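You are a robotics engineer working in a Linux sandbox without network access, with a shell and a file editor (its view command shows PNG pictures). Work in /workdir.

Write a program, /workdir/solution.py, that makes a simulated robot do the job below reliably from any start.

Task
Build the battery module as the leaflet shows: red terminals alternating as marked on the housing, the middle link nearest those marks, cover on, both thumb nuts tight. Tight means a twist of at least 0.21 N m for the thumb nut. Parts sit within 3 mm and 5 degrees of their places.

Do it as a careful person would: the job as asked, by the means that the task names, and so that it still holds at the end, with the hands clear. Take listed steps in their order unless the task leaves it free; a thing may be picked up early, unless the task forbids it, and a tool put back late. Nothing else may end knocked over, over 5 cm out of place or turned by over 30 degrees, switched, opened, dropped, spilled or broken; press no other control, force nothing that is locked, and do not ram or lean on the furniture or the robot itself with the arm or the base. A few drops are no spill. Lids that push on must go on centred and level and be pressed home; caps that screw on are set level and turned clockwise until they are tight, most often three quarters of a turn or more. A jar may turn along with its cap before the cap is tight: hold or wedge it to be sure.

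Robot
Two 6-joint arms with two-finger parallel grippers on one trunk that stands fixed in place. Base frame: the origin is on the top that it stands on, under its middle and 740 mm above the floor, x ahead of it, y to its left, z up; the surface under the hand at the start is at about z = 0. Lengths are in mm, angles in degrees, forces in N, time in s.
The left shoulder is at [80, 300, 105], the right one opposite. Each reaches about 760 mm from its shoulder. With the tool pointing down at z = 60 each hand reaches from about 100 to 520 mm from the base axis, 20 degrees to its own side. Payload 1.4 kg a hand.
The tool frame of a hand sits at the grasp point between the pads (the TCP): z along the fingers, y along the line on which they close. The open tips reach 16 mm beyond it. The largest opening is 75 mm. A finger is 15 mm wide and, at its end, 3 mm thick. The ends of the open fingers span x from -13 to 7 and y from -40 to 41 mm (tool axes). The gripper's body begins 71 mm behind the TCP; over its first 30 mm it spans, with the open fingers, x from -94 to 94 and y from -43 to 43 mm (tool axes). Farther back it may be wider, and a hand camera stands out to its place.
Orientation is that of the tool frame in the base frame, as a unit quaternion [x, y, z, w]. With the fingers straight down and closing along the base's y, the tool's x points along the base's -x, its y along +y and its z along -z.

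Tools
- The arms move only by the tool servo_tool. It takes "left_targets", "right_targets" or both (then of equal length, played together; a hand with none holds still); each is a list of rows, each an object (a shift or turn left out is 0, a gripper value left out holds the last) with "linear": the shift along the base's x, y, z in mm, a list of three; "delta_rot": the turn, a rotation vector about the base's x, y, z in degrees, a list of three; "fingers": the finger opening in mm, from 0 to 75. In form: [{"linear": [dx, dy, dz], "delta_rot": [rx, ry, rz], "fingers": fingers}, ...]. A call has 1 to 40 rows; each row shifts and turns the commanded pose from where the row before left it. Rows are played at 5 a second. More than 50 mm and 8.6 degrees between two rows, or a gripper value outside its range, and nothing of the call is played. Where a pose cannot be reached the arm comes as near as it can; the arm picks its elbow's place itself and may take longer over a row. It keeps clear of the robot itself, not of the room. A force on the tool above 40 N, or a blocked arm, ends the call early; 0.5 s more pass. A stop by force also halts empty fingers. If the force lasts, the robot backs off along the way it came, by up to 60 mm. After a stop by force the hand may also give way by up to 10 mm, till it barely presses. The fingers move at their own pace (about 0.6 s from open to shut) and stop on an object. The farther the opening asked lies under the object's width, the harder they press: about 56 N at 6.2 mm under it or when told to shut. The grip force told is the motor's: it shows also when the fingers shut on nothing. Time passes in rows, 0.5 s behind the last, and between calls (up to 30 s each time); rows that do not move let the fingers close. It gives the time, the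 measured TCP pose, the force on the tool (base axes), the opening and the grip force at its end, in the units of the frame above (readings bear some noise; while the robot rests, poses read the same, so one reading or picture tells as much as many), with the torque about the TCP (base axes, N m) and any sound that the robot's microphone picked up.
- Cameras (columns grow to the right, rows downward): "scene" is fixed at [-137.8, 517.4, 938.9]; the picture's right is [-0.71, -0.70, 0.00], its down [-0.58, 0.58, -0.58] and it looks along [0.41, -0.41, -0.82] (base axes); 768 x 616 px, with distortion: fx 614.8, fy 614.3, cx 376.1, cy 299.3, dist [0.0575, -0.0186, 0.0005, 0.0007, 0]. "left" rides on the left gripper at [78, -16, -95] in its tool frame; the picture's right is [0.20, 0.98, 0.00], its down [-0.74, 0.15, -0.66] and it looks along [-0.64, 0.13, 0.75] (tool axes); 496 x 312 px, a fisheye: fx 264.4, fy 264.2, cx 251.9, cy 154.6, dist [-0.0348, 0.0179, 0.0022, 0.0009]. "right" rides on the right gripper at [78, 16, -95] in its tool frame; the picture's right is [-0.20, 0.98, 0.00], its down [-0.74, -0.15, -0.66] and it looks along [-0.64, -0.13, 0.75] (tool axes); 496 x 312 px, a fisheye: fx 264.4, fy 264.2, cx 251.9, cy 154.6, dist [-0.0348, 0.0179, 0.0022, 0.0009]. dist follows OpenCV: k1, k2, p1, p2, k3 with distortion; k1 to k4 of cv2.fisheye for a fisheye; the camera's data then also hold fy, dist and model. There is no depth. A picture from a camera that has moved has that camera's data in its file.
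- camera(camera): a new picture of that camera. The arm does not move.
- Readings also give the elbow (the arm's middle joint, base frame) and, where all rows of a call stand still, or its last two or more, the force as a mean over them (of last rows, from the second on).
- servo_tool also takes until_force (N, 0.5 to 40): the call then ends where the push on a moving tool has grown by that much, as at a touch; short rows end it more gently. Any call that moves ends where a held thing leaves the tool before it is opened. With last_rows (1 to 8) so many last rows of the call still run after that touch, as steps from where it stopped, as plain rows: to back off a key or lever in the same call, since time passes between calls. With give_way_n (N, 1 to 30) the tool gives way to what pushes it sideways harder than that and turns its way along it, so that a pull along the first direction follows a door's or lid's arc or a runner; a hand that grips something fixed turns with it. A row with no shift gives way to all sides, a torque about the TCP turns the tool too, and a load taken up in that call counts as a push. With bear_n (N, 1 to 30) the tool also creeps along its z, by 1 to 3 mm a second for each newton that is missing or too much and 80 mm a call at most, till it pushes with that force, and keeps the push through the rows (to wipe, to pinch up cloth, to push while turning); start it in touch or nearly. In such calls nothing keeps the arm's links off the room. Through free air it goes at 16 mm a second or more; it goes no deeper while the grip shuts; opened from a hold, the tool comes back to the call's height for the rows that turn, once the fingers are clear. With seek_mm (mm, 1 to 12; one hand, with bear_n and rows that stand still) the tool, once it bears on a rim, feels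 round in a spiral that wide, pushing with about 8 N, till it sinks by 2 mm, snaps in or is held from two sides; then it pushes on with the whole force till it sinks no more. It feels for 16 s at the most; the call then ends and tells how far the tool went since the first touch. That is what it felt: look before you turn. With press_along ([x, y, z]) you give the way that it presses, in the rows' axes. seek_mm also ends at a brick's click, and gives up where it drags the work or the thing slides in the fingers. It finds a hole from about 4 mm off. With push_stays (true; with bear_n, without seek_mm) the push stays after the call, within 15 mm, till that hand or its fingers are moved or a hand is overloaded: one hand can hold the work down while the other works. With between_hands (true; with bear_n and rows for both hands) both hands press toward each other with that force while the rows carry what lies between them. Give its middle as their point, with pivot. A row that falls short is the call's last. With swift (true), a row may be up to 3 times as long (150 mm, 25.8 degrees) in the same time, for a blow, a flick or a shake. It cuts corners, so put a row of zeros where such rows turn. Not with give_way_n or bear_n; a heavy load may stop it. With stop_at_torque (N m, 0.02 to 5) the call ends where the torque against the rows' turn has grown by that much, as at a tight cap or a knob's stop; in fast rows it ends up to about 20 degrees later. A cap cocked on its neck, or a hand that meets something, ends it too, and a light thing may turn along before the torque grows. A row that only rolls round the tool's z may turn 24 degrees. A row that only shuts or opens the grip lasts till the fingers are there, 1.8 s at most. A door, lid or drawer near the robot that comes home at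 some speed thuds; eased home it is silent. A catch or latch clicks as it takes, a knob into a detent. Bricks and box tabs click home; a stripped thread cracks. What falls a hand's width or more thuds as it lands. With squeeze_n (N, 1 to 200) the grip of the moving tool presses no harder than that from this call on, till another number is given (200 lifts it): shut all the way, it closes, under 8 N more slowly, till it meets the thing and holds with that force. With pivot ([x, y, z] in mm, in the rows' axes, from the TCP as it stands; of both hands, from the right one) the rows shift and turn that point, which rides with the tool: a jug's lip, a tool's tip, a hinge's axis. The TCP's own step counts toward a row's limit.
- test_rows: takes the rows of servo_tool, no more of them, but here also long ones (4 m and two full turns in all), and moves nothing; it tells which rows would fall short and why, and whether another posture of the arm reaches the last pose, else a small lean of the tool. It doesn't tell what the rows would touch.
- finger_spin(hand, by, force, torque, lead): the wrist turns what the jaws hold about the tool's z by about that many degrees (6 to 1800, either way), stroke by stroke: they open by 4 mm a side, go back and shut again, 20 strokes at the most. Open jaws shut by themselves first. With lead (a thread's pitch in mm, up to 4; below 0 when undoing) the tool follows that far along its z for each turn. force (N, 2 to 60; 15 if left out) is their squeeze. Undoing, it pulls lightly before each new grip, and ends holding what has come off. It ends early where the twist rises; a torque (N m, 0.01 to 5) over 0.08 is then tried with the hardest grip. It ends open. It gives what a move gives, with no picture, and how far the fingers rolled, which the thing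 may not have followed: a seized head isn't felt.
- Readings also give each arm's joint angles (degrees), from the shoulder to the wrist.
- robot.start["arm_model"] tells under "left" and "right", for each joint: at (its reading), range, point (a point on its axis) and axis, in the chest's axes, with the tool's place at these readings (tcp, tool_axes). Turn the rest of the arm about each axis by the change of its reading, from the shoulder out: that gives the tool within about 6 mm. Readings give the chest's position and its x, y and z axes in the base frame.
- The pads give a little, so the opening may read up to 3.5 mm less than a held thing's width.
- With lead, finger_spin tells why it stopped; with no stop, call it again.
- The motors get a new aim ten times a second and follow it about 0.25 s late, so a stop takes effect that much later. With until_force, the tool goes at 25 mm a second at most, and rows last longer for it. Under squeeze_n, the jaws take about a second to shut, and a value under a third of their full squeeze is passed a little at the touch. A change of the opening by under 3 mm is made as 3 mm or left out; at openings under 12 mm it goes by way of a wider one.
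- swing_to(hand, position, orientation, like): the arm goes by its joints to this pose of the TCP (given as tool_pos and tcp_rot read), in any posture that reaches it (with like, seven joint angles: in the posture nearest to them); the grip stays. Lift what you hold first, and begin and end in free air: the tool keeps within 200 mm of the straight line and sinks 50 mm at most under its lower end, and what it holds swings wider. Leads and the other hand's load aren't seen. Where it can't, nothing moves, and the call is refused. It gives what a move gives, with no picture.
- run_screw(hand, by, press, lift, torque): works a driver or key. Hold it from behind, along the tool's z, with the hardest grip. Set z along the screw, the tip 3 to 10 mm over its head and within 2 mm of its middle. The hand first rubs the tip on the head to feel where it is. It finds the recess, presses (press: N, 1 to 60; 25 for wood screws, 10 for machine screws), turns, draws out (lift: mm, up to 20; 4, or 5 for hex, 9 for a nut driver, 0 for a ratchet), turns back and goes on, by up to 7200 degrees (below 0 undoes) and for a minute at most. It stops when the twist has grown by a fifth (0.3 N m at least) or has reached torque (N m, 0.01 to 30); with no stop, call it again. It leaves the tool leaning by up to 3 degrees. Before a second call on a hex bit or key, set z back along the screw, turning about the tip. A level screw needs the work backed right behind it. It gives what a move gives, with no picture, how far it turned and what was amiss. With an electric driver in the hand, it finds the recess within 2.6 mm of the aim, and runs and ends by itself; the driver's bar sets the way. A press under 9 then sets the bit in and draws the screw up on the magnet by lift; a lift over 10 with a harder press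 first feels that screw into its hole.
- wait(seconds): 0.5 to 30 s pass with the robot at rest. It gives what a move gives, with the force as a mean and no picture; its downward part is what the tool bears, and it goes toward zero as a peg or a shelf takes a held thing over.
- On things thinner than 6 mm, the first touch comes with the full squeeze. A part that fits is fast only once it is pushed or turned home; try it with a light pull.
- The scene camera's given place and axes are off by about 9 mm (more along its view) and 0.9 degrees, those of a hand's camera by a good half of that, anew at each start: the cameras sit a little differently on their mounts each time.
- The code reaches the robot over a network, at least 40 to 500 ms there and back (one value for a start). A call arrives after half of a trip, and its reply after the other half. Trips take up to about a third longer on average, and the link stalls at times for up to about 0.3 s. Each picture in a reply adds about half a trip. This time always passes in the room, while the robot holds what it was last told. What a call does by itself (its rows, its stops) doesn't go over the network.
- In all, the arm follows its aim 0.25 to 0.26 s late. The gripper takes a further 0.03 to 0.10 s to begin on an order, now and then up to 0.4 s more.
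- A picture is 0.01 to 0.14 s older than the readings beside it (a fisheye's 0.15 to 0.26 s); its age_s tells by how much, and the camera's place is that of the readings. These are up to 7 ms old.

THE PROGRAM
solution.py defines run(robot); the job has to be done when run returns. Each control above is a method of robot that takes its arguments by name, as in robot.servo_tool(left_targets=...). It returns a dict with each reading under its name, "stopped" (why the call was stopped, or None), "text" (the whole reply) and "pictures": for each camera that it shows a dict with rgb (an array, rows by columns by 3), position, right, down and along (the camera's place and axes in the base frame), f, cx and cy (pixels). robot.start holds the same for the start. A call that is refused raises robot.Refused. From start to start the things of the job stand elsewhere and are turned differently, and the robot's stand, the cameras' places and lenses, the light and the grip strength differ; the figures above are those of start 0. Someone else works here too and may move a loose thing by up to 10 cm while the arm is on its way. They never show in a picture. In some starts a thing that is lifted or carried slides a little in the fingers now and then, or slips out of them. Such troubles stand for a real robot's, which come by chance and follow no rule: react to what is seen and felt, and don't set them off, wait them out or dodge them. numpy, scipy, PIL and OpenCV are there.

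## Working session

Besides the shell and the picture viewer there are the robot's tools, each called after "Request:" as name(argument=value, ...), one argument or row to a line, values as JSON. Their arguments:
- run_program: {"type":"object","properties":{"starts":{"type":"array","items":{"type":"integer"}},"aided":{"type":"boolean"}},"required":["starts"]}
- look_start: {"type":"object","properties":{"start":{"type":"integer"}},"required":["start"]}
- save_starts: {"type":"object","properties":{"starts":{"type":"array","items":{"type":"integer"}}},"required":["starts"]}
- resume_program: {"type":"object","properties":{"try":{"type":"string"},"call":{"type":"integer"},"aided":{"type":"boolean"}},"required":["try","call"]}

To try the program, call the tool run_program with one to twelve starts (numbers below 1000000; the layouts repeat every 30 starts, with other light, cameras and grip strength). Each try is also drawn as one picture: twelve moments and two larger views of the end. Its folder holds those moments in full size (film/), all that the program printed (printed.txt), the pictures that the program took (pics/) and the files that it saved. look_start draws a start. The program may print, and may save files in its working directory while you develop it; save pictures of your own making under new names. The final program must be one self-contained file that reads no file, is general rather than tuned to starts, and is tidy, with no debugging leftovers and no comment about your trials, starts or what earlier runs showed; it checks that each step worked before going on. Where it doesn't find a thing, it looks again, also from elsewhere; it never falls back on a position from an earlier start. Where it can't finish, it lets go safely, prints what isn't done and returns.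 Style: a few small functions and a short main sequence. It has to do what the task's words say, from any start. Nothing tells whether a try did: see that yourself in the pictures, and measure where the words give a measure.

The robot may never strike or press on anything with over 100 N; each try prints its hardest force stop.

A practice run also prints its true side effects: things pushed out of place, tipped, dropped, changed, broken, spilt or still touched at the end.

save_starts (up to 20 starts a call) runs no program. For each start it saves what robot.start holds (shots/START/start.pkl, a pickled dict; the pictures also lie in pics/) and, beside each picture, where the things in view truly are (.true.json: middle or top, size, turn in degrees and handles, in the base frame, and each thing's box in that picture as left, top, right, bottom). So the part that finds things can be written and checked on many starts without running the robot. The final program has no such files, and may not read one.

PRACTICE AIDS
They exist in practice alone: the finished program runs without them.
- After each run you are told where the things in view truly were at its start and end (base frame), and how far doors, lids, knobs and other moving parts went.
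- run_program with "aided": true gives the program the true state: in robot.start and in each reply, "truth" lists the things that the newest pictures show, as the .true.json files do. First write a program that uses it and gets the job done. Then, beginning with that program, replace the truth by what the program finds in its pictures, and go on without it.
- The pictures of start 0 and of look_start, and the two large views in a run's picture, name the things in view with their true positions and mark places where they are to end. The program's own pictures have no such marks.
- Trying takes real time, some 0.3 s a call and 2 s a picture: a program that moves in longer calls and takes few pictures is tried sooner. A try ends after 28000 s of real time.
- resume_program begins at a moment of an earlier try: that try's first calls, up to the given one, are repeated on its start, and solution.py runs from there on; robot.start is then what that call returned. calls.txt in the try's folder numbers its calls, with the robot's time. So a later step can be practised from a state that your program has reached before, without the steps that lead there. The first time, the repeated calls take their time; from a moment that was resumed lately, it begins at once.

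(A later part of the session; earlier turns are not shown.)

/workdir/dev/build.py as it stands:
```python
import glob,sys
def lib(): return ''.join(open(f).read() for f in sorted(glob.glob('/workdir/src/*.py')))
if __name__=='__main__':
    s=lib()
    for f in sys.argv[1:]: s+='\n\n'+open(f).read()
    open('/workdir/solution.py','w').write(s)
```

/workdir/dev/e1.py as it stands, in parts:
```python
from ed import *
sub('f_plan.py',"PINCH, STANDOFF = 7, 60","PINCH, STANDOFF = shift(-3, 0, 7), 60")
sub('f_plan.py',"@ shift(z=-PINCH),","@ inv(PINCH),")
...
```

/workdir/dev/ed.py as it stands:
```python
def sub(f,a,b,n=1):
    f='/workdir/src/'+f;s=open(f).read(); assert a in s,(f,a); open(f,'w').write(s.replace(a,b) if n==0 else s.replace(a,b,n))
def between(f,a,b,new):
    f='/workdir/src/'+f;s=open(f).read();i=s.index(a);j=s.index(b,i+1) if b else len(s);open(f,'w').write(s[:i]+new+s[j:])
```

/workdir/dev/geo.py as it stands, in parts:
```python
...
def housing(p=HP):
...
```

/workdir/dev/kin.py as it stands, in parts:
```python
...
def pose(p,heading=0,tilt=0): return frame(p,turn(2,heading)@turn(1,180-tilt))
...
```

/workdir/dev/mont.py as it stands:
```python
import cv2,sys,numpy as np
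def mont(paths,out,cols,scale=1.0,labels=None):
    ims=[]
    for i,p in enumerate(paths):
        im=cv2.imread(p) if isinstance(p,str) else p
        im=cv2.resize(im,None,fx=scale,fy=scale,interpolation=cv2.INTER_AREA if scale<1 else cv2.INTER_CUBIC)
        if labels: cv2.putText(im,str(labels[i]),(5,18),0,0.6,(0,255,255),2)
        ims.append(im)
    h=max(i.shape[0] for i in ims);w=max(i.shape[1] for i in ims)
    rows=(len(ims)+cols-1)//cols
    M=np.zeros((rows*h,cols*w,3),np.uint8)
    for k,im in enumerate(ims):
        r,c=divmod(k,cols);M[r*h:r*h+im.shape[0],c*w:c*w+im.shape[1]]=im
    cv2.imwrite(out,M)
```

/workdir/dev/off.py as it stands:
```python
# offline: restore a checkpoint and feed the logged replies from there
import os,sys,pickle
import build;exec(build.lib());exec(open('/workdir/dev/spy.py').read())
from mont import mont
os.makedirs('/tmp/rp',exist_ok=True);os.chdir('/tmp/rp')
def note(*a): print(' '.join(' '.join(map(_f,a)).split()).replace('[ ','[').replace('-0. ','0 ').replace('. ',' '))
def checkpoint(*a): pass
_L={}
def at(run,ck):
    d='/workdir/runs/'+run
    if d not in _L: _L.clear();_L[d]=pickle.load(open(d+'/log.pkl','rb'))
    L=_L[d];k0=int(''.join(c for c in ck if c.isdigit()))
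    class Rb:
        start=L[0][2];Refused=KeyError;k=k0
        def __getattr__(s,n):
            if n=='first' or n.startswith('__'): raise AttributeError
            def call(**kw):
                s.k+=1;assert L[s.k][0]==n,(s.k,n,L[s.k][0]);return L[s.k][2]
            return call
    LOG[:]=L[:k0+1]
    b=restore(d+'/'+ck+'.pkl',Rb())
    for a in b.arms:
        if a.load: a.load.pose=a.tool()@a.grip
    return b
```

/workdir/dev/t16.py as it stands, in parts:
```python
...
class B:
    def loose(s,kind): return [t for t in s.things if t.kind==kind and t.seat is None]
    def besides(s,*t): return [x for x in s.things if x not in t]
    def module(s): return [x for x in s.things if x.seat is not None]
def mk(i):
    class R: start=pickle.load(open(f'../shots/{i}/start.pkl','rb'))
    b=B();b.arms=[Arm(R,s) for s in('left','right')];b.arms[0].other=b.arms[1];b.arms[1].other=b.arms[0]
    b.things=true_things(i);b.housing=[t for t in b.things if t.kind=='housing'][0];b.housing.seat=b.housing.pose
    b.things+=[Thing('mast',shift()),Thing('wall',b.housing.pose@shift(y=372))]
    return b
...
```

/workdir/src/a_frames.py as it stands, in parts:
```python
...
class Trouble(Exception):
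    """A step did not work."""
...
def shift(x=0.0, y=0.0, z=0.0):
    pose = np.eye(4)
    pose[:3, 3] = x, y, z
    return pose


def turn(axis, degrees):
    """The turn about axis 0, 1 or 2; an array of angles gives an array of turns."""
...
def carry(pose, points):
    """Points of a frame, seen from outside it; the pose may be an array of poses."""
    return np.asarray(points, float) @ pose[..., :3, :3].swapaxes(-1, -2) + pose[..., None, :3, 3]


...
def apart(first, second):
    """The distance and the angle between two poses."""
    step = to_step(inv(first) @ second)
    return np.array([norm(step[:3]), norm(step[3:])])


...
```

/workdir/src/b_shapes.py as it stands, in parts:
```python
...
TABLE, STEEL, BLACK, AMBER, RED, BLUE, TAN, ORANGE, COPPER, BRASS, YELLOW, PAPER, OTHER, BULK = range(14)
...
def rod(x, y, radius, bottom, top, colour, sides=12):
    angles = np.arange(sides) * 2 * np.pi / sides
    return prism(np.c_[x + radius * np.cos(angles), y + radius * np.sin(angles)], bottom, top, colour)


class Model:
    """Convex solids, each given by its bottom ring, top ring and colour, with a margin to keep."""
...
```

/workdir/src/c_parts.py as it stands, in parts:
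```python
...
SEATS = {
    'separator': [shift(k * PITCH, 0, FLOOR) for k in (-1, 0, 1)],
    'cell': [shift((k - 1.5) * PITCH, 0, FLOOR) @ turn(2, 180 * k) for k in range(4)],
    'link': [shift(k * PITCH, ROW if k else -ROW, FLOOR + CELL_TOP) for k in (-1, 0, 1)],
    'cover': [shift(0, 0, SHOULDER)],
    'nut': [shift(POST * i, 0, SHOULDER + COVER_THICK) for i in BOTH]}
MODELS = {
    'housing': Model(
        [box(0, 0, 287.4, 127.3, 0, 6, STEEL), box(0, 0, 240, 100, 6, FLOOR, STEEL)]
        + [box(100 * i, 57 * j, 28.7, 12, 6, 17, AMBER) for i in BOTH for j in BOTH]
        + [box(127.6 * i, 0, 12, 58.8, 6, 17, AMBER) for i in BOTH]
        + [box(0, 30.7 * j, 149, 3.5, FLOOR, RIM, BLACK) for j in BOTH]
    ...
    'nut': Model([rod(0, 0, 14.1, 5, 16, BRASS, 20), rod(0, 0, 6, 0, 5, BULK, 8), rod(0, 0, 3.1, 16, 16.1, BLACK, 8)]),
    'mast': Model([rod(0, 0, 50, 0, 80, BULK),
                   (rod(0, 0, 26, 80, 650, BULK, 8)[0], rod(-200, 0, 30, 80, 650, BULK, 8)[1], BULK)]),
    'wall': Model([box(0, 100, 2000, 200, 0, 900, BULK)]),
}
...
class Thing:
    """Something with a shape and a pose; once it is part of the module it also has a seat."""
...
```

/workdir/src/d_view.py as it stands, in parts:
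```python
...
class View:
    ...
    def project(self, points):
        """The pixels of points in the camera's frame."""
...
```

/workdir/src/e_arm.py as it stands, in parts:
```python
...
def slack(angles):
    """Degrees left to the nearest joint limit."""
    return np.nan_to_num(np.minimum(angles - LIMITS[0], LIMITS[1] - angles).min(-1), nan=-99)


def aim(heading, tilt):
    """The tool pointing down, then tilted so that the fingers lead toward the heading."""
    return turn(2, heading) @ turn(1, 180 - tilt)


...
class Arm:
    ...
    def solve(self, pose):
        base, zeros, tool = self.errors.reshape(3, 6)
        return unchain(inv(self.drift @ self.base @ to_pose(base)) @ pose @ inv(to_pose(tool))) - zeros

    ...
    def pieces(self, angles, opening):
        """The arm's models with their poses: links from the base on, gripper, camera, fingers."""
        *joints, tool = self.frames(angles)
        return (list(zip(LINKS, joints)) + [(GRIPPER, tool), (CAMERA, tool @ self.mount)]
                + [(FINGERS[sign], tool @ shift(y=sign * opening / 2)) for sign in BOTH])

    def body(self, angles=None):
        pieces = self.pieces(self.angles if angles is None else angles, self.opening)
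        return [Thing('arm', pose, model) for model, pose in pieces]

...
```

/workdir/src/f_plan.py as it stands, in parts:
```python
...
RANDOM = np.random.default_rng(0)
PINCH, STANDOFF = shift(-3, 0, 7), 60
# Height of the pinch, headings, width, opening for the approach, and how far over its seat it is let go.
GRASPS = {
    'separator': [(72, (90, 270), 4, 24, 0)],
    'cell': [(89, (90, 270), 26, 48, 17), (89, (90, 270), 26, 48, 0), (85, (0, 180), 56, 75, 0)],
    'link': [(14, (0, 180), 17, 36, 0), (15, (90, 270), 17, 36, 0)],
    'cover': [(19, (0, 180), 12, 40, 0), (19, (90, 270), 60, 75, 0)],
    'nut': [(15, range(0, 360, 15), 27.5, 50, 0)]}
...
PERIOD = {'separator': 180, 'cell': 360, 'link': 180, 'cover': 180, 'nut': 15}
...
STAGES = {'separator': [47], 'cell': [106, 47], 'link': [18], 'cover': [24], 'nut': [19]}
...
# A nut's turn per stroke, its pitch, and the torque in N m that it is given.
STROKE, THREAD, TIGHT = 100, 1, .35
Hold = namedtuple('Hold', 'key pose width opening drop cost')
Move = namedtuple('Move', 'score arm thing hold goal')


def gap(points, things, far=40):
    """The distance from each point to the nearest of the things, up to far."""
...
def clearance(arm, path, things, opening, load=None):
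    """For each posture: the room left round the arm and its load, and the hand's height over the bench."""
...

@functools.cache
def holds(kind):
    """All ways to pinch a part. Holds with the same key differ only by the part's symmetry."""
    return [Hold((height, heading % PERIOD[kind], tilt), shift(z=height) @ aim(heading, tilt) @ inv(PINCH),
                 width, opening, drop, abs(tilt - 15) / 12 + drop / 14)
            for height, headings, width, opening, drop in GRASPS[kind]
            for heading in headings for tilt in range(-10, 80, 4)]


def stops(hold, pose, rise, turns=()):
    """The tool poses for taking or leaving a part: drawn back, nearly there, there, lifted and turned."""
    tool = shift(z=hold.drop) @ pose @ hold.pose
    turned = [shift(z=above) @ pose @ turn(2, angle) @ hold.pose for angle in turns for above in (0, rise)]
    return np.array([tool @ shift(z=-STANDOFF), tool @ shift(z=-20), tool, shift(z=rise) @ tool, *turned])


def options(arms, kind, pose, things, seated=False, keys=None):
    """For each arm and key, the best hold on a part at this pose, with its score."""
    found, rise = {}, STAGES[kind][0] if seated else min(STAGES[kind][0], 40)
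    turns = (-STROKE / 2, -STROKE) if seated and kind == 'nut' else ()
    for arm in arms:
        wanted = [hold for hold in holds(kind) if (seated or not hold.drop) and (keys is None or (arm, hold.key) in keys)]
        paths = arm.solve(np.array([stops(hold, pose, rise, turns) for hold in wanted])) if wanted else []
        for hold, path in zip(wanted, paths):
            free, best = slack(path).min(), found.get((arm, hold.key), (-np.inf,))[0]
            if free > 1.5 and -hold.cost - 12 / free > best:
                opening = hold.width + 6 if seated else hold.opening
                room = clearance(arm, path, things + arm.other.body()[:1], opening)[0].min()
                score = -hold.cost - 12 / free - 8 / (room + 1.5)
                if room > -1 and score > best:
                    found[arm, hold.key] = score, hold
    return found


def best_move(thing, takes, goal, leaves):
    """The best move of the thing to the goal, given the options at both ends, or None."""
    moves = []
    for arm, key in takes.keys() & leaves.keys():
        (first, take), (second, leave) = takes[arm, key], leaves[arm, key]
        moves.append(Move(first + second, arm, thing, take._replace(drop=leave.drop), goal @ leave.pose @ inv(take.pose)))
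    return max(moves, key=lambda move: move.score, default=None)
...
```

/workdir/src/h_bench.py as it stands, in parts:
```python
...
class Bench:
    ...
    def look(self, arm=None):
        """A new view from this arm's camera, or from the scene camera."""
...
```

```bash
cd /workdir/dev; export OMP_NUM_THREADS=1; python3 - <<'E'
from ed import *
sub('c_parts.py',"""    'mast': Model([rod(0, 0, 50, 0, 80, BULK),
                   (rod(0, 0, 26, 80, 650, BULK, 8)[0], rod(-200, 0, 30, 80, 650, BULK, 8)[1], BULK)]),
""","""    'mast': Model([rod(0, 0, 50, 0, 45, BULK), rod(0, 0, 42, 45, 75, BULK),
                   (rod(0, 0, 26, 75, 650, BULK, 8)[0], rod(-200, 0, 30, 75, 650, BULK, 8)[1], BULK)]),
""")
E
cat > t32.py <<'E'
import t16
from t16 import *
import dv
def why2(b,t,n=5):
    res=[]
    for arm in b.arms:
      for back in (60,30):
        for skew in (0,-12,12,-24,24):
          for h in holds(t.kind):
            if h.drop: continue
            tool=t.pose@turn(2,skew)@h.pose
            p=arm.solve(np.array([tool@shift(z=-back),tool,shift(z=back*.66)@tool]));f=slack(p).min()
            if f>1:
                r=clearance(arm,p,[o for o in b.besides(t) if o.kind!=t.kind]+arm.other.body()[:1],h.opening)[0].min()
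                res.append((round(float(-h.cost-12/f-8/(max(r,-1)+1.5)),1),round(float(r),1),arm.side[0],h.key,back,skew,round(float(f),1)))
    res=sorted(res,reverse=True)
    for k in (0,12,24): print('   ',[r for r in res if abs(r[5])==k][:3])
for i,xy in (2,(155,-299)),(8,(167,313)),(22,(165,362)),(29,(602,304)),(29,(16,-94)),(6,(701,447)):
    b=mk(i);t=min(b.things,key=lambda t:norm(t.pose[:2,3]-xy));print(i,t.kind);why2(b,t)
E
python3 t32.py
```

```text
2 link
    [(-16.7, -50.9, 'r', (15, 90, 14), 30, 0, 19.5), (-16.9, -30.6, 'r', (14, 0, 14), 30, 0, 14.2), (-16.9, -47.0, 'r', (15, 90, 18), 30, 0, 17.9)]
    [(-16.7, -40.2, 'r', (15, 90, 14), 30, 12, 19.6), (-16.7, -50.1, 'r', (15, 90, 14), 30, -12, 19.4), (-16.8, -31.9, 'r', (14, 0, 14), 30, 12, 15.9)]
    [(-16.7, -30.6, 'r', (15, 90, 14), 30, 24, 18.9), (-16.7, -39.2, 'r', (15, 90, 14), 30, -24, 19.4), (-16.8, -32.8, 'r', (14, 0, 14), 30, 24, 17.6)]
8 cell
    [(-6.5, 2.4, 'l', (89, 90, -2), 30, 0, 3.9), (-8.8, 1.0, 'l', (89, 90, -6), 30, 0, 3.1), (-10.1, -0.3, 'l', (89, 90, 2), 30, 0, 4.6)]
    [(-5.2, 2.8, 'l', (89, 90, 2), 30, -12, 5.3), (-5.3, 1.1, 'l', (89, 90, 10), 30, -12, 6.6), (-5.5, 4.6, 'l', (89, 90, -2), 30, -12, 4.4)]
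    [(-4.0, 6.6, 'r', (89, 90, 46), 30, 24, 29.0), (-4.1, 7.8, 'r', (89, 90, 50), 60, 24, 35.5), (-4.1, 7.8, 'r', (89, 90, 50), 30, 24, 40.8)]
22 cell
    [(-5.2, 3.0, 'l', (85, 180, -2), 30, 0, 5.9), (-5.6, 3.9, 'l', (85, 180, -6), 30, 0, 5.2), (-6.2, 0.4, 'l', (85, 180, 10), 30, 0, 7.1)]
    [(-3.7, 2.8, 'l', (85, 180, 10), 30, -12, 8.5), (-3.8, 6.0, 'l', (85, 180, 2), 30, -12, 7.3), (-4.1, 8.5, 'l', (85, 180, -2), 30, -12, 6.4)]
    [(-2.7, 6.0, 'l', (85, 180, 10), 30, -24, 9.7), (-2.8, 3.5, 'l', (85, 180, 14), 30, -24, 10.4), (-2.9, 8.7, 'l', (89, 90, 10), 30, -24, 6.9)]
29 cell
    [(-16.5, -0.9, 'l', (89, 270, 26), 30, 0, 9.0), (-17.7, -4.0, 'l', (89, 270, 30), 30, 0, 28.5), (-17.9, -2.7, 'l', (89, 270, 34), 60, 0, 33.0)]
    [(-2.0, 22.2, 'l', (89, 270, 30), 30, -12, 29.8), (-2.1, 22.2, 'l', (89, 270, 30), 60, -12, 21.8), (-2.2, 21.6, 'l', (89, 270, 34), 30, -12, 39.6)]
    [(-2.0, 25.0, 'l', (89, 270, 30), 30, -24, 28.3), (-2.2, 25.0, 'l', (89, 270, 34), 30, -24, 38.1), (-2.2, 25.0, 'l', (89, 270, 30), 60, -24, 19.5)]
29 link
    [(-2.2, 4.5, 'l', (15, 90, 10), 30, 0, 26.6), (-2.3, 4.5, 'l', (15, 90, 10), 60, 0, 20.4), (-2.3, 2.9, 'l', (15, 90, 14), 30, 0, 29.4)]
    [(-2.1, 4.0, 'l', (15, 90, 18), 30, -12, 27.4), (-2.2, 4.5, 'l', (15, 90, 10), 30, 12, 28.4), (-2.2, 4.5, 'l', (15, 90, 10), 30, -12, 24.5)]
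    [(-1.6, 6.7, 'l', (15, 90, 14), 30, -24, 22.4), (-1.7, 7.4, 'l', (14, 0, 10), 30, 24, 27.6), (-1.8, 6.7, 'l', (15, 90, 14), 60, -24, 15.9)]
6 nut
    [(-19.2, -17.4, 'l', (15, 0, 46), 30, 0, 20.7), (-19.3, -16.6, 'l', (15, 0, 50), 60, 0, 28.5), (-19.3, -16.6, 'l', (15, 0, 50), 30, 0, 32.6)]
    [(-19.2, -14.0, 'l', (15, 0, 46), 30, -12, 19.5), (-19.2, -16.4, 'l', (15, 0, 46), 30, -12, 19.9), (-19.2, -17.3, 'l', (15, 0, 46), 30, 12, 21.1)]
    [(-19.2, -16.6, 'l', (15, 0, 46), 30, 24, 21.1), (-19.2, -17.7, 'l', (15, 0, 46), 30, -24, 20.5), (-19.2, -18.3, 'l', (15, 0, 46), 30, -24, 18.4)]
```

```bash
cd /workdir/dev; cp -r ../src /tmp/src_018; python3 - <<'E'
from ed import *
# ---- planning
sub('f_plan.py',"PINCH, STANDOFF = shift(-3, 0, 7), 60\n","PINCH = shift(-3, 0, 7)\n")
sub('f_plan.py',"""Hold = namedtuple('Hold', 'key pose width opening drop cost')
Move = namedtuple('Move', 'score arm thing hold goal')
""","""STROKE, THREAD, TIGHT = 100, 1, .4
# Scores are negative; a move that scores less than FAIR is better made by way of a spot on the bench.
FAIR = -14
Hold = namedtuple('Hold', 'key pose width opening drop back skew cost')
Move = namedtuple('Move', 'score arm part take leave goal')
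""")
sub('f_plan.py',"STROKE, THREAD, TIGHT = 100, 1, .35\n","")
between('f_plan.py',"@functools.cache\ndef holds","# ----zzz" if 0 else None,'''@functools.cache
def holds(kind, cramped):
    """All ways to pinch a part. Holds with the same key differ only by the part's symmetry.

    Cramped holds are begun from closer by, or askew, so that the closing fingers turn the part.
    """
    return [Hold((height, heading % PERIOD[kind], tilt), shift(z=height) @ aim(heading, tilt) @ inv(PINCH), width, opening,
                 drop, back, skew, abs(tilt - 15) / 12 + drop / 14 + (60 - back) / 20 + abs(skew) / 6)
            for height, headings, width, opening, drop in GRASPS[kind] if not (cramped and drop)
            for back in ((60, 30) if cramped else (60,))
            for skew in ((0, -12, 12, -24, 24) if cramped and 10 < width < 27 else (0,))
            for heading in headings for tilt in range(-10, 80, 4)]


def grasp(hold, pose):
    """The tool's pose for a hold on a part at this pose."""
    pinch = shift(*(pose @ hold.pose @ PINCH)[:3, 3])
    return shift(z=hold.drop) @ pinch @ turn(2, hold.skew) @ inv(pinch) @ pose @ hold.pose


def stops(hold, pose, rise, turns=()):
    """The tool poses for taking or leaving a part: drawn back, nearly there, there, lifted and turned."""
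    tool = grasp(hold, pose)
    turned = [shift(z=above) @ pose @ turn(2, angle) @ hold.pose for angle in turns for above in (0, rise)]
    return np.array([tool @ shift(z=-hold.back), tool @ shift(z=-20), tool, shift(z=rise) @ tool, *turned])


def lift(kind, hold):
    """How far a part is lifted before it is carried off."""
    return 40 if kind == 'separator' else min(STAGES[kind][0], hold.back / 2)


def options(arms, kind, pose, things, seated=False, cramped=False, keys=None):
    """For each arm and key, the best hold on a part at this pose, with its score."""
    found, turns = {}, (-STROKE / 2, -STROKE) if seated and kind == 'nut' else ()
    usable = [hold for hold in holds(kind, cramped) if seated or not hold.drop]
    poses = np.array([stops(hold, pose, STAGES[kind][0] if seated else lift(kind, hold), turns) for hold in usable])
    for arm in arms:
        for hold, path in zip(usable, arm.solve(poses)):
            free, best = slack(path).min(), found.get((arm, hold.key), (-np.inf,))[0]
            if free > 1.5 and -hold.cost - 12 / free > best and (keys is None or (arm, hold.key) in keys):
                opening = hold.width + 6 if seated else hold.opening
                room = clearance(arm, path, things + arm.other.body()[:1], opening)[0].min()
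                score = -hold.cost - 12 / free - 8 / (max(room, -1) + 1.5)
                if room > -1 and score > best:
                    found[arm, hold.key] = score, hold
    return found


def top_score(found):
    return max((score for score, _ in found.values()), default=FAIR)


def ways_to_take(bench, part):
    found = options(bench.arms, part.kind, part.pose, bench.besides(part))
    return found if top_score(found) > -4 else options(bench.arms, part.kind, part.pose, bench.besides(part), cramped=True)


def best_move(part, takes, goal, leaves):
    """The best move of the part to the goal, given the options at both ends; its score tells if there is none."""
    moves = [Move(-np.inf, None, part, None, None, goal)]
    for arm, key in takes.keys() & leaves.keys():
        (first, take), (second, leave) = takes[arm, key], leaves[arm, key]
        moves.append(Move(first + second, arm, part, take, leave._replace(pose=take.pose), goal @ leave.pose @ inv(take.pose)))
    return max(moves, key=score_of)


def score_of(move):
    return move.score


def free_spots(bench, kind, things):
    """Random poses on the bench, well away from everything, where a part can be set down."""
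    for _ in range(1500):
        pose = shift(*RANDOM.uniform((120, -520), (460, 520))) @ turn(2, RANDOM.uniform(0, 360))
        points = carry(pose, MODELS[kind].skin)
        x, y, _ = carry(inv(bench.housing.pose), points).T
        bases = [arm.body()[0] for arm in bench.arms]
        if abs(x).max() < 550 and y.min() > -340 and gap(points, things, 60).min() > 45 and gap(points, bases, 120).min() > 110:
            yield pose


def future(bench, kind):
    """The things as they will be once all parts of this kind are in the module."""
    kinds = list(SEATS)[:list(SEATS).index(kind) + 1]
    return ([thing for thing in bench.things if thing.kind not in kinds]
            + [Thing(each, bench.housing.pose @ seat) for each in kinds for seat in SEATS[each]])


def relay(bench, part, takes, seats):
    """A move of the part to a spot on the bench from which it can get to one of the seats."""
    things, best = future(bench, part.kind), best_move(part, {}, None, {})
    leaves = [options(bench.arms, part.kind, seat, [each for each in things if apart(each.pose, seat)[0] > 1], seated=True)
              for seat in seats]
    things = list({*things, *bench.things} - {part})
    for count, spot in enumerate(free_spots(bench, part.kind, things) if takes and part.kind != 'separator' else ()):
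        there = options(bench.arms, part.kind, spot, things, keys=set(takes).union(*leaves))
        first = best_move(part, takes, spot, there)
        onward = max(best_move(part, there, seat, leave).score for seat, leave in zip(seats, leaves))
        best = max(best, first._replace(score=min(first.score, onward) - 4), key=score_of)
        if best.score > FAIR + 3 - count / 10:
            break
    return best


def rescue(bench, kind):
    """A move for a part of a later kind that the growing module would cut off, or None."""
    for later in list(SEATS)[list(SEATS).index(kind) + 1:]:
        for part in bench.loose(later):
            then = top_score(options(bench.arms, later, part.pose, [each for each in future(bench, later) if each is not part]))
            takes = ways_to_take(bench, part) if then < -5 else {}
            if top_score(takes) > then + 2:
                move = relay(bench, part, takes, [bench.housing.pose @ seat for seat in SEATS[later]])
                if move.arm:
                    return move
    return None


def next_move(bench, kind, seats):
    """The next move of a loose part toward a seat. Parts that will get harder to take go first."""
    parts, things = bench.loose(kind), future(bench, kind)
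    takes = {part: ways_to_take(bench, part) for part in parts}
    leaves = [options(bench.arms, kind, seat, bench.besides(*parts), seated=True) for seat in seats]
    table = [[best_move(part, takes[part], seat, leave) for seat, leave in zip(seats, leaves)] for part in parts]
    plans = [[row[k] for row, k in zip(table, order)] for order in itertools.permutations(range(len(seats)))]
    plan = max(plans, key=lambda moves: sum(max(move.score, FAIR - 8) for move in moves))
    urgency = {part: top_score(takes[part]) - top_score(options(bench.arms, kind, part.pose, things)) for part in parts}
    plan.sort(key=lambda move: -urgency[move.part] - max(move.score, FAIR - 8) / 4)
    for move in plan:
        if move.score < FAIR:
            move = max(move, relay(bench, move.part, takes[move.part], [move.goal]), key=score_of)
        if move.arm:
            return move
    raise Trouble(f'no {kind} can be brought to its place')


''')
E
cat > t15.py <<'E'
from t16 import *
for i in map(int,sys.argv[1:]):
    b=mk(i)
    t0=time.time();out=[]
    for kind,seats in SEATS.items():
        seats=[b.housing.pose@s for s in seats];n=0
        while seats and b.loose(kind) and n<10:
            n+=1
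            try: m=rescue(b,kind) or next_move(b,kind,seats)
            except Trouble as e: out.append('FAIL '+kind);break
            m.part.pose=m.goal;k=[j for j,s in enumerate(seats) if apart(s,m.goal)[0]<1]
            if k: seats.pop(k[0]);m.part.seat=m.goal
            out.append('%s%s%s t%d%s%s %.0f'%('' if k else 'RELAY ',m.part.kind[:1],m.arm.side[0].upper(),m.take.key[2],' b30'*(m.take.back<60),' s%d'%m.take.skew if m.take.skew else '',m.score))
        for s in seats: t=Thing(kind,s);t.seat=s;b.things.append(t)
    print(i,'|'.join(out),'%.0fs'%(time.time()-t0),flush=True)
E
export OMP_NUM_THREADS=1 OPENBLAS_NUM_THREADS=1; (python3 t15.py 2 3 8 7 6 > o1.txt 2>&1 &) ; python3 t15.py 9 22 29 23 4 > o2.txt 2>&1; sleep 15; cat o1.txt o2.txt
```

```text
2 sR t18 -3|sR t18 -3|sR t18 -3|cL t34 -7|cR t26 -7|cR t34 -8|cL t42 -8|lR t18 -6|lR t18 -6|FAIL link|cR t22 -4|nR t22 -6|nL t30 -6 49s
3 sR t18 -3|sR t18 -3|sR t22 -4|cL t34 -7|cL t46 -11|RELAY cL t14 -10|cL t30 -6|RELAY cL t18 -16|cR t54 -12|lR t26 -6|lL t30 -7|lR t22 -7|cL t30 -5|nR t26 -6|nL t26 -6 43s
8 RELAY cR t46 s24 -15|sL t30 -5|sL t34 -5|sL t38 -5|cL t22 -7|cR t46 -8|cL t22 -11|RELAY cL t14 -12|cL t26 -8|lL t18 -6|lL t18 -6|lL t18 -6|cL t22 -4|nL t22 -5|nL t26 -6 52s
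7 RELAY nL t14 -10|sL t34 -5|sL t42 -7|sL t50 -8|cL t22 -7|cL t22 -8|cL t26 -8|cL t30 -12|lL t14 -5|lL t14 -5|lL t18 -5|cL t14 -6|nL t18 -6|nL t26 -6 56s
6 sL t18 -2|sL t18 -3|sL t18 -3|cL t26 -8|cL t46 -11|RELAY cL t42 -13|cL t30 -9|RELAY cL t30 -13|cL t30 -9|lL t18 -6|lL t18 -6|lR t30 -8|cL t22 -4|nL t30 -7|nL t46 -9 35s
9 sL t34 -6|sL t46 -8|sR t50 -9|cL t22 -7|cL t34 -10|RELAY cL t34 -11|cL t22 -7|RELAY cR t26 -11|cL t26 -7|lL t14 -5|lL t14 -5|lL t30 -8|cL t18 -4|nL t18 -6|nL t26 -6 50s
22 RELAY cL t14 b30 s-24 -13|sR t18 -3|sR t18 -3|sR t22 -4|cL t30 -6|cR t30 -8|cL t30 -10|cL t50 -12|lR t22 -6|lR t26 -7|lL t22 -7|cR t30 -5|nR t26 -6|nL t26 -6 43s
29 RELAY cL t30 s-12 -12|sL t18 -3|sL t18 -3|sL t18 -3|cL t22 -7|cR t42 -8|cL t26 -7|RELAY cL t26 -12|cL t30 -8|lL t18 -6|lL t14 -7|RELAY lR t34 -11|lL t30 -7|cL t22 -4|nL t22 -5|nL t30 -7 41s
23 RELAY nL t18 -9|sL t34 -5|sR t38 -6|sL t42 -6|cL t26 -7|cR t42 -7|cL t30 -8|cL t22 -9|lL t18 -6|lL t18 -6|lL t18 -6|cL t22 -4|nL t22 -5|nL t26 -6 44s
4 sR t18 -3|sR t18 -3|sR t22 -4|cL t30 -6|cR t30 -6|cL t34 -7|RELAY cL t18 -13|cR t34 -9|lR t22 -6|lL t30 -7|lR t22 -7|cR t30 -5|nR t26 -6|nL t26 -6 50s
```

```bash
cd /workdir/dev; export OMP_NUM_THREADS=1; python3 - <<'E'
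from ed import *
sub('f_plan.py','''def ways_to_take(bench, part):
    found = options(bench.arms, part.kind, part.pose, bench.besides(part))
    return found if top_score(found) > -4 else options(bench.arms, part.kind, part.pose, bench.besides(part), cramped=True)
''','''def ways_to_take(arms, part, things):
    others = [thing for thing in things if thing is not part]
    found = options(arms, part.kind, part.pose, others)
    return found if top_score(found) > -4 else options(arms, part.kind, part.pose, others, cramped=True)
''')
sub('f_plan.py','''            then = top_score(options(bench.arms, later, part.pose, [each for each in future(bench, later) if each is not part]))
            takes = ways_to_take(bench, part) if then < -5 else {}
''','''            then = top_score(ways_to_take(bench.arms, part, future(bench, later)))
            takes = ways_to_take(bench.arms, part, bench.things) if then < -5 else {}
''')
sub('f_plan.py',"{part: ways_to_take(bench, part) for part in parts}","{part: ways_to_take(bench.arms, part, bench.things) for part in parts}")
sub('f_plan.py',"top_score(options(bench.arms, kind, part.pose, things)) for part in parts}","top_score(ways_to_take(bench.arms, part, things)) for part in parts}")
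E
cat > t32.py <<'E'
from t16 import *
b=mk(2);t=min(b.things,key=lambda t:norm(t.pose[:2,3]-(155,-299)))
th=future(b,'link');res=[]
for arm in b.arms[:1]:
    for h in holds('link',True):
        p=arm.solve(stops(h,t.pose,15));f=slack(p).min()
        if f>1:
            rs=[(clearance(arm,p,[o],h.opening)[0],o.kind) for o in th+arm.other.body()[:1]]
            r,k=min(rs,key=lambda x:x[0].min())
            base=arm.other.body()[:1]
            per=[round(float(gap(carry(pose,m.skin).reshape(-1,3),base).min()-m.margin)) for m,pose in arm.pieces(p,h.opening)[1:]]
            res.append((round(float(r.min()),1),h.key,h.back,h.skew,round(float(f),1),k,int(r.argmin()),per))
for r in sorted(res,reverse=True)[:8]: print(r)
E
python3 t32.py
```

```text
(-1.8, (14, 0, 50), 60, -24, 57.9, 'arm', 2, [25, 25, 25, 25, -2, 36, 7, 40])
(-1.8, (14, 0, 50), 30, -24, 57.9, 'arm', 2, [25, 25, 25, 25, -2, 36, 7, 40])
(-4.2, (14, 0, 42), 60, -12, 45.5, 'arm', 2, [25, 25, 25, 24, -4, 36, 8, 40])
(-4.2, (14, 0, 42), 30, -12, 45.5, 'arm', 2, [25, 25, 25, 24, -4, 36, 8, 40])
(-4.6, (14, 0, 50), 60, -12, 60.3, 'arm', 2, [25, 25, 25, 25, -5, 36, 8, 40])
(-4.6, (14, 0, 50), 30, -12, 60.3, 'arm', 2, [25, 25, 25, 25, -5, 36, 8, 40])
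(-4.7, (14, 0, 46), 60, -12, 53.9, 'arm', 2, [25, 25, 25, 25, -5, 36, 8, 40])
(-4.7, (14, 0, 46), 30, -12, 53.9, 'arm', 2, [25, 25, 25, 25, -5, 36, 8, 40])
```

```bash
cd /workdir/dev; export OMP_NUM_THREADS=1; ls ../runs/012_start3 | grep mea | head -5; cat > t33.py <<'E'
from off import *
def wire(view,things,k=2):
    im=cv2.resize((np.clip(view.image[...,::-1],0,1)**.5*255).astype(np.uint8),None,fx=k,fy=k,interpolation=cv2.INTER_CUBIC)
    for t in things:
        for a,b,_,_ in t.model.edges:
            p=carry(inv(view.pose)@t.pose,np.linspace(a,b,8))
            if p[:,2].min()<10: continue
            cv2.polylines(im,[(((view.project(p)+.5)*k-.5)*16).astype(np.int32)],False,(255,0,255),1,cv2.LINE_AA,4)
    return im
if __name__=='__main__':
  import glob
  ims=[]
  for run in ('014_start26',):
    cks=sorted(glob.glob('/workdir/runs/%s/mea*.pkl'%run),key=lambda s:int(s.split('mea')[-1][:-4]))
    for ck in cks[::3][:4]:
        b=at(run,os.path.basename(ck)[:-4])
        L=_L['/workdir/runs/'+run];k=b.robot.k
        arm=[a for a in b.arms if a.side==L[k+1][1]['camera']][0]
        v=[b.look(arm),b.look(arm.other)][1]
        ims.append(wire(v,arm.body()[5:],1.5)[::-1,::-1].copy())
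  mont(ims,'/workdir/dev/a.png',2,1)
E
python3 t33.py
```

```text
mea113.pkl
mea116.pkl
mea128.pkl
mea142.pkl
mea146.pklTraceback (most recent call last):
  File "/workdir/dev/t33.py", line 17, in <module>
    L=_L['/workdir/runs/'+run];k=b.robot.k
      ^^
NameError: name '_L' is not defined
```

View /workdir/dev/a.png

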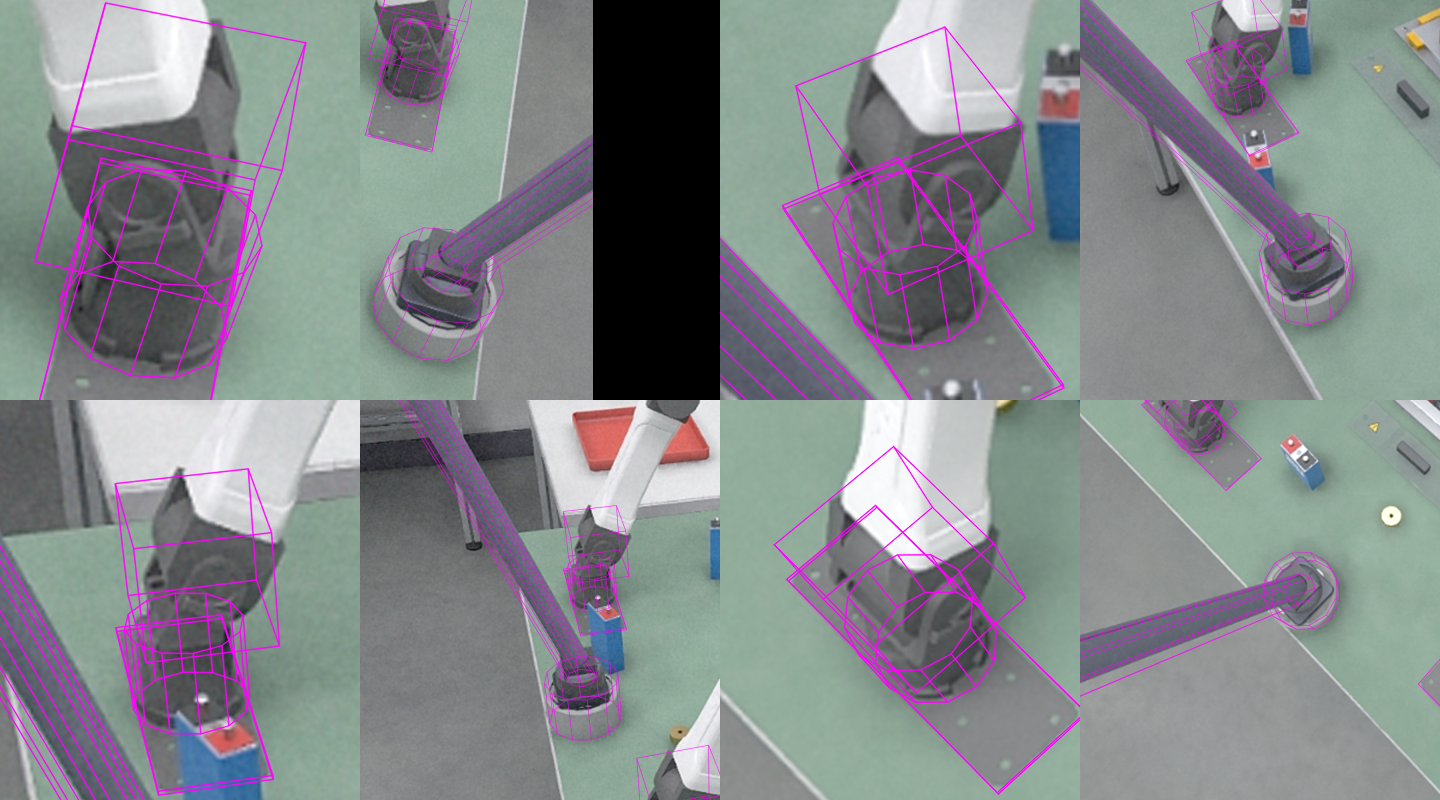

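```bash
cd /workdir/dev; export OMP_NUM_THREADS=1; sed -i 's/^from off import \*/from off import *\nfrom off import _L/' t33.py; python3 t33.py
```

```text
(no output)
```

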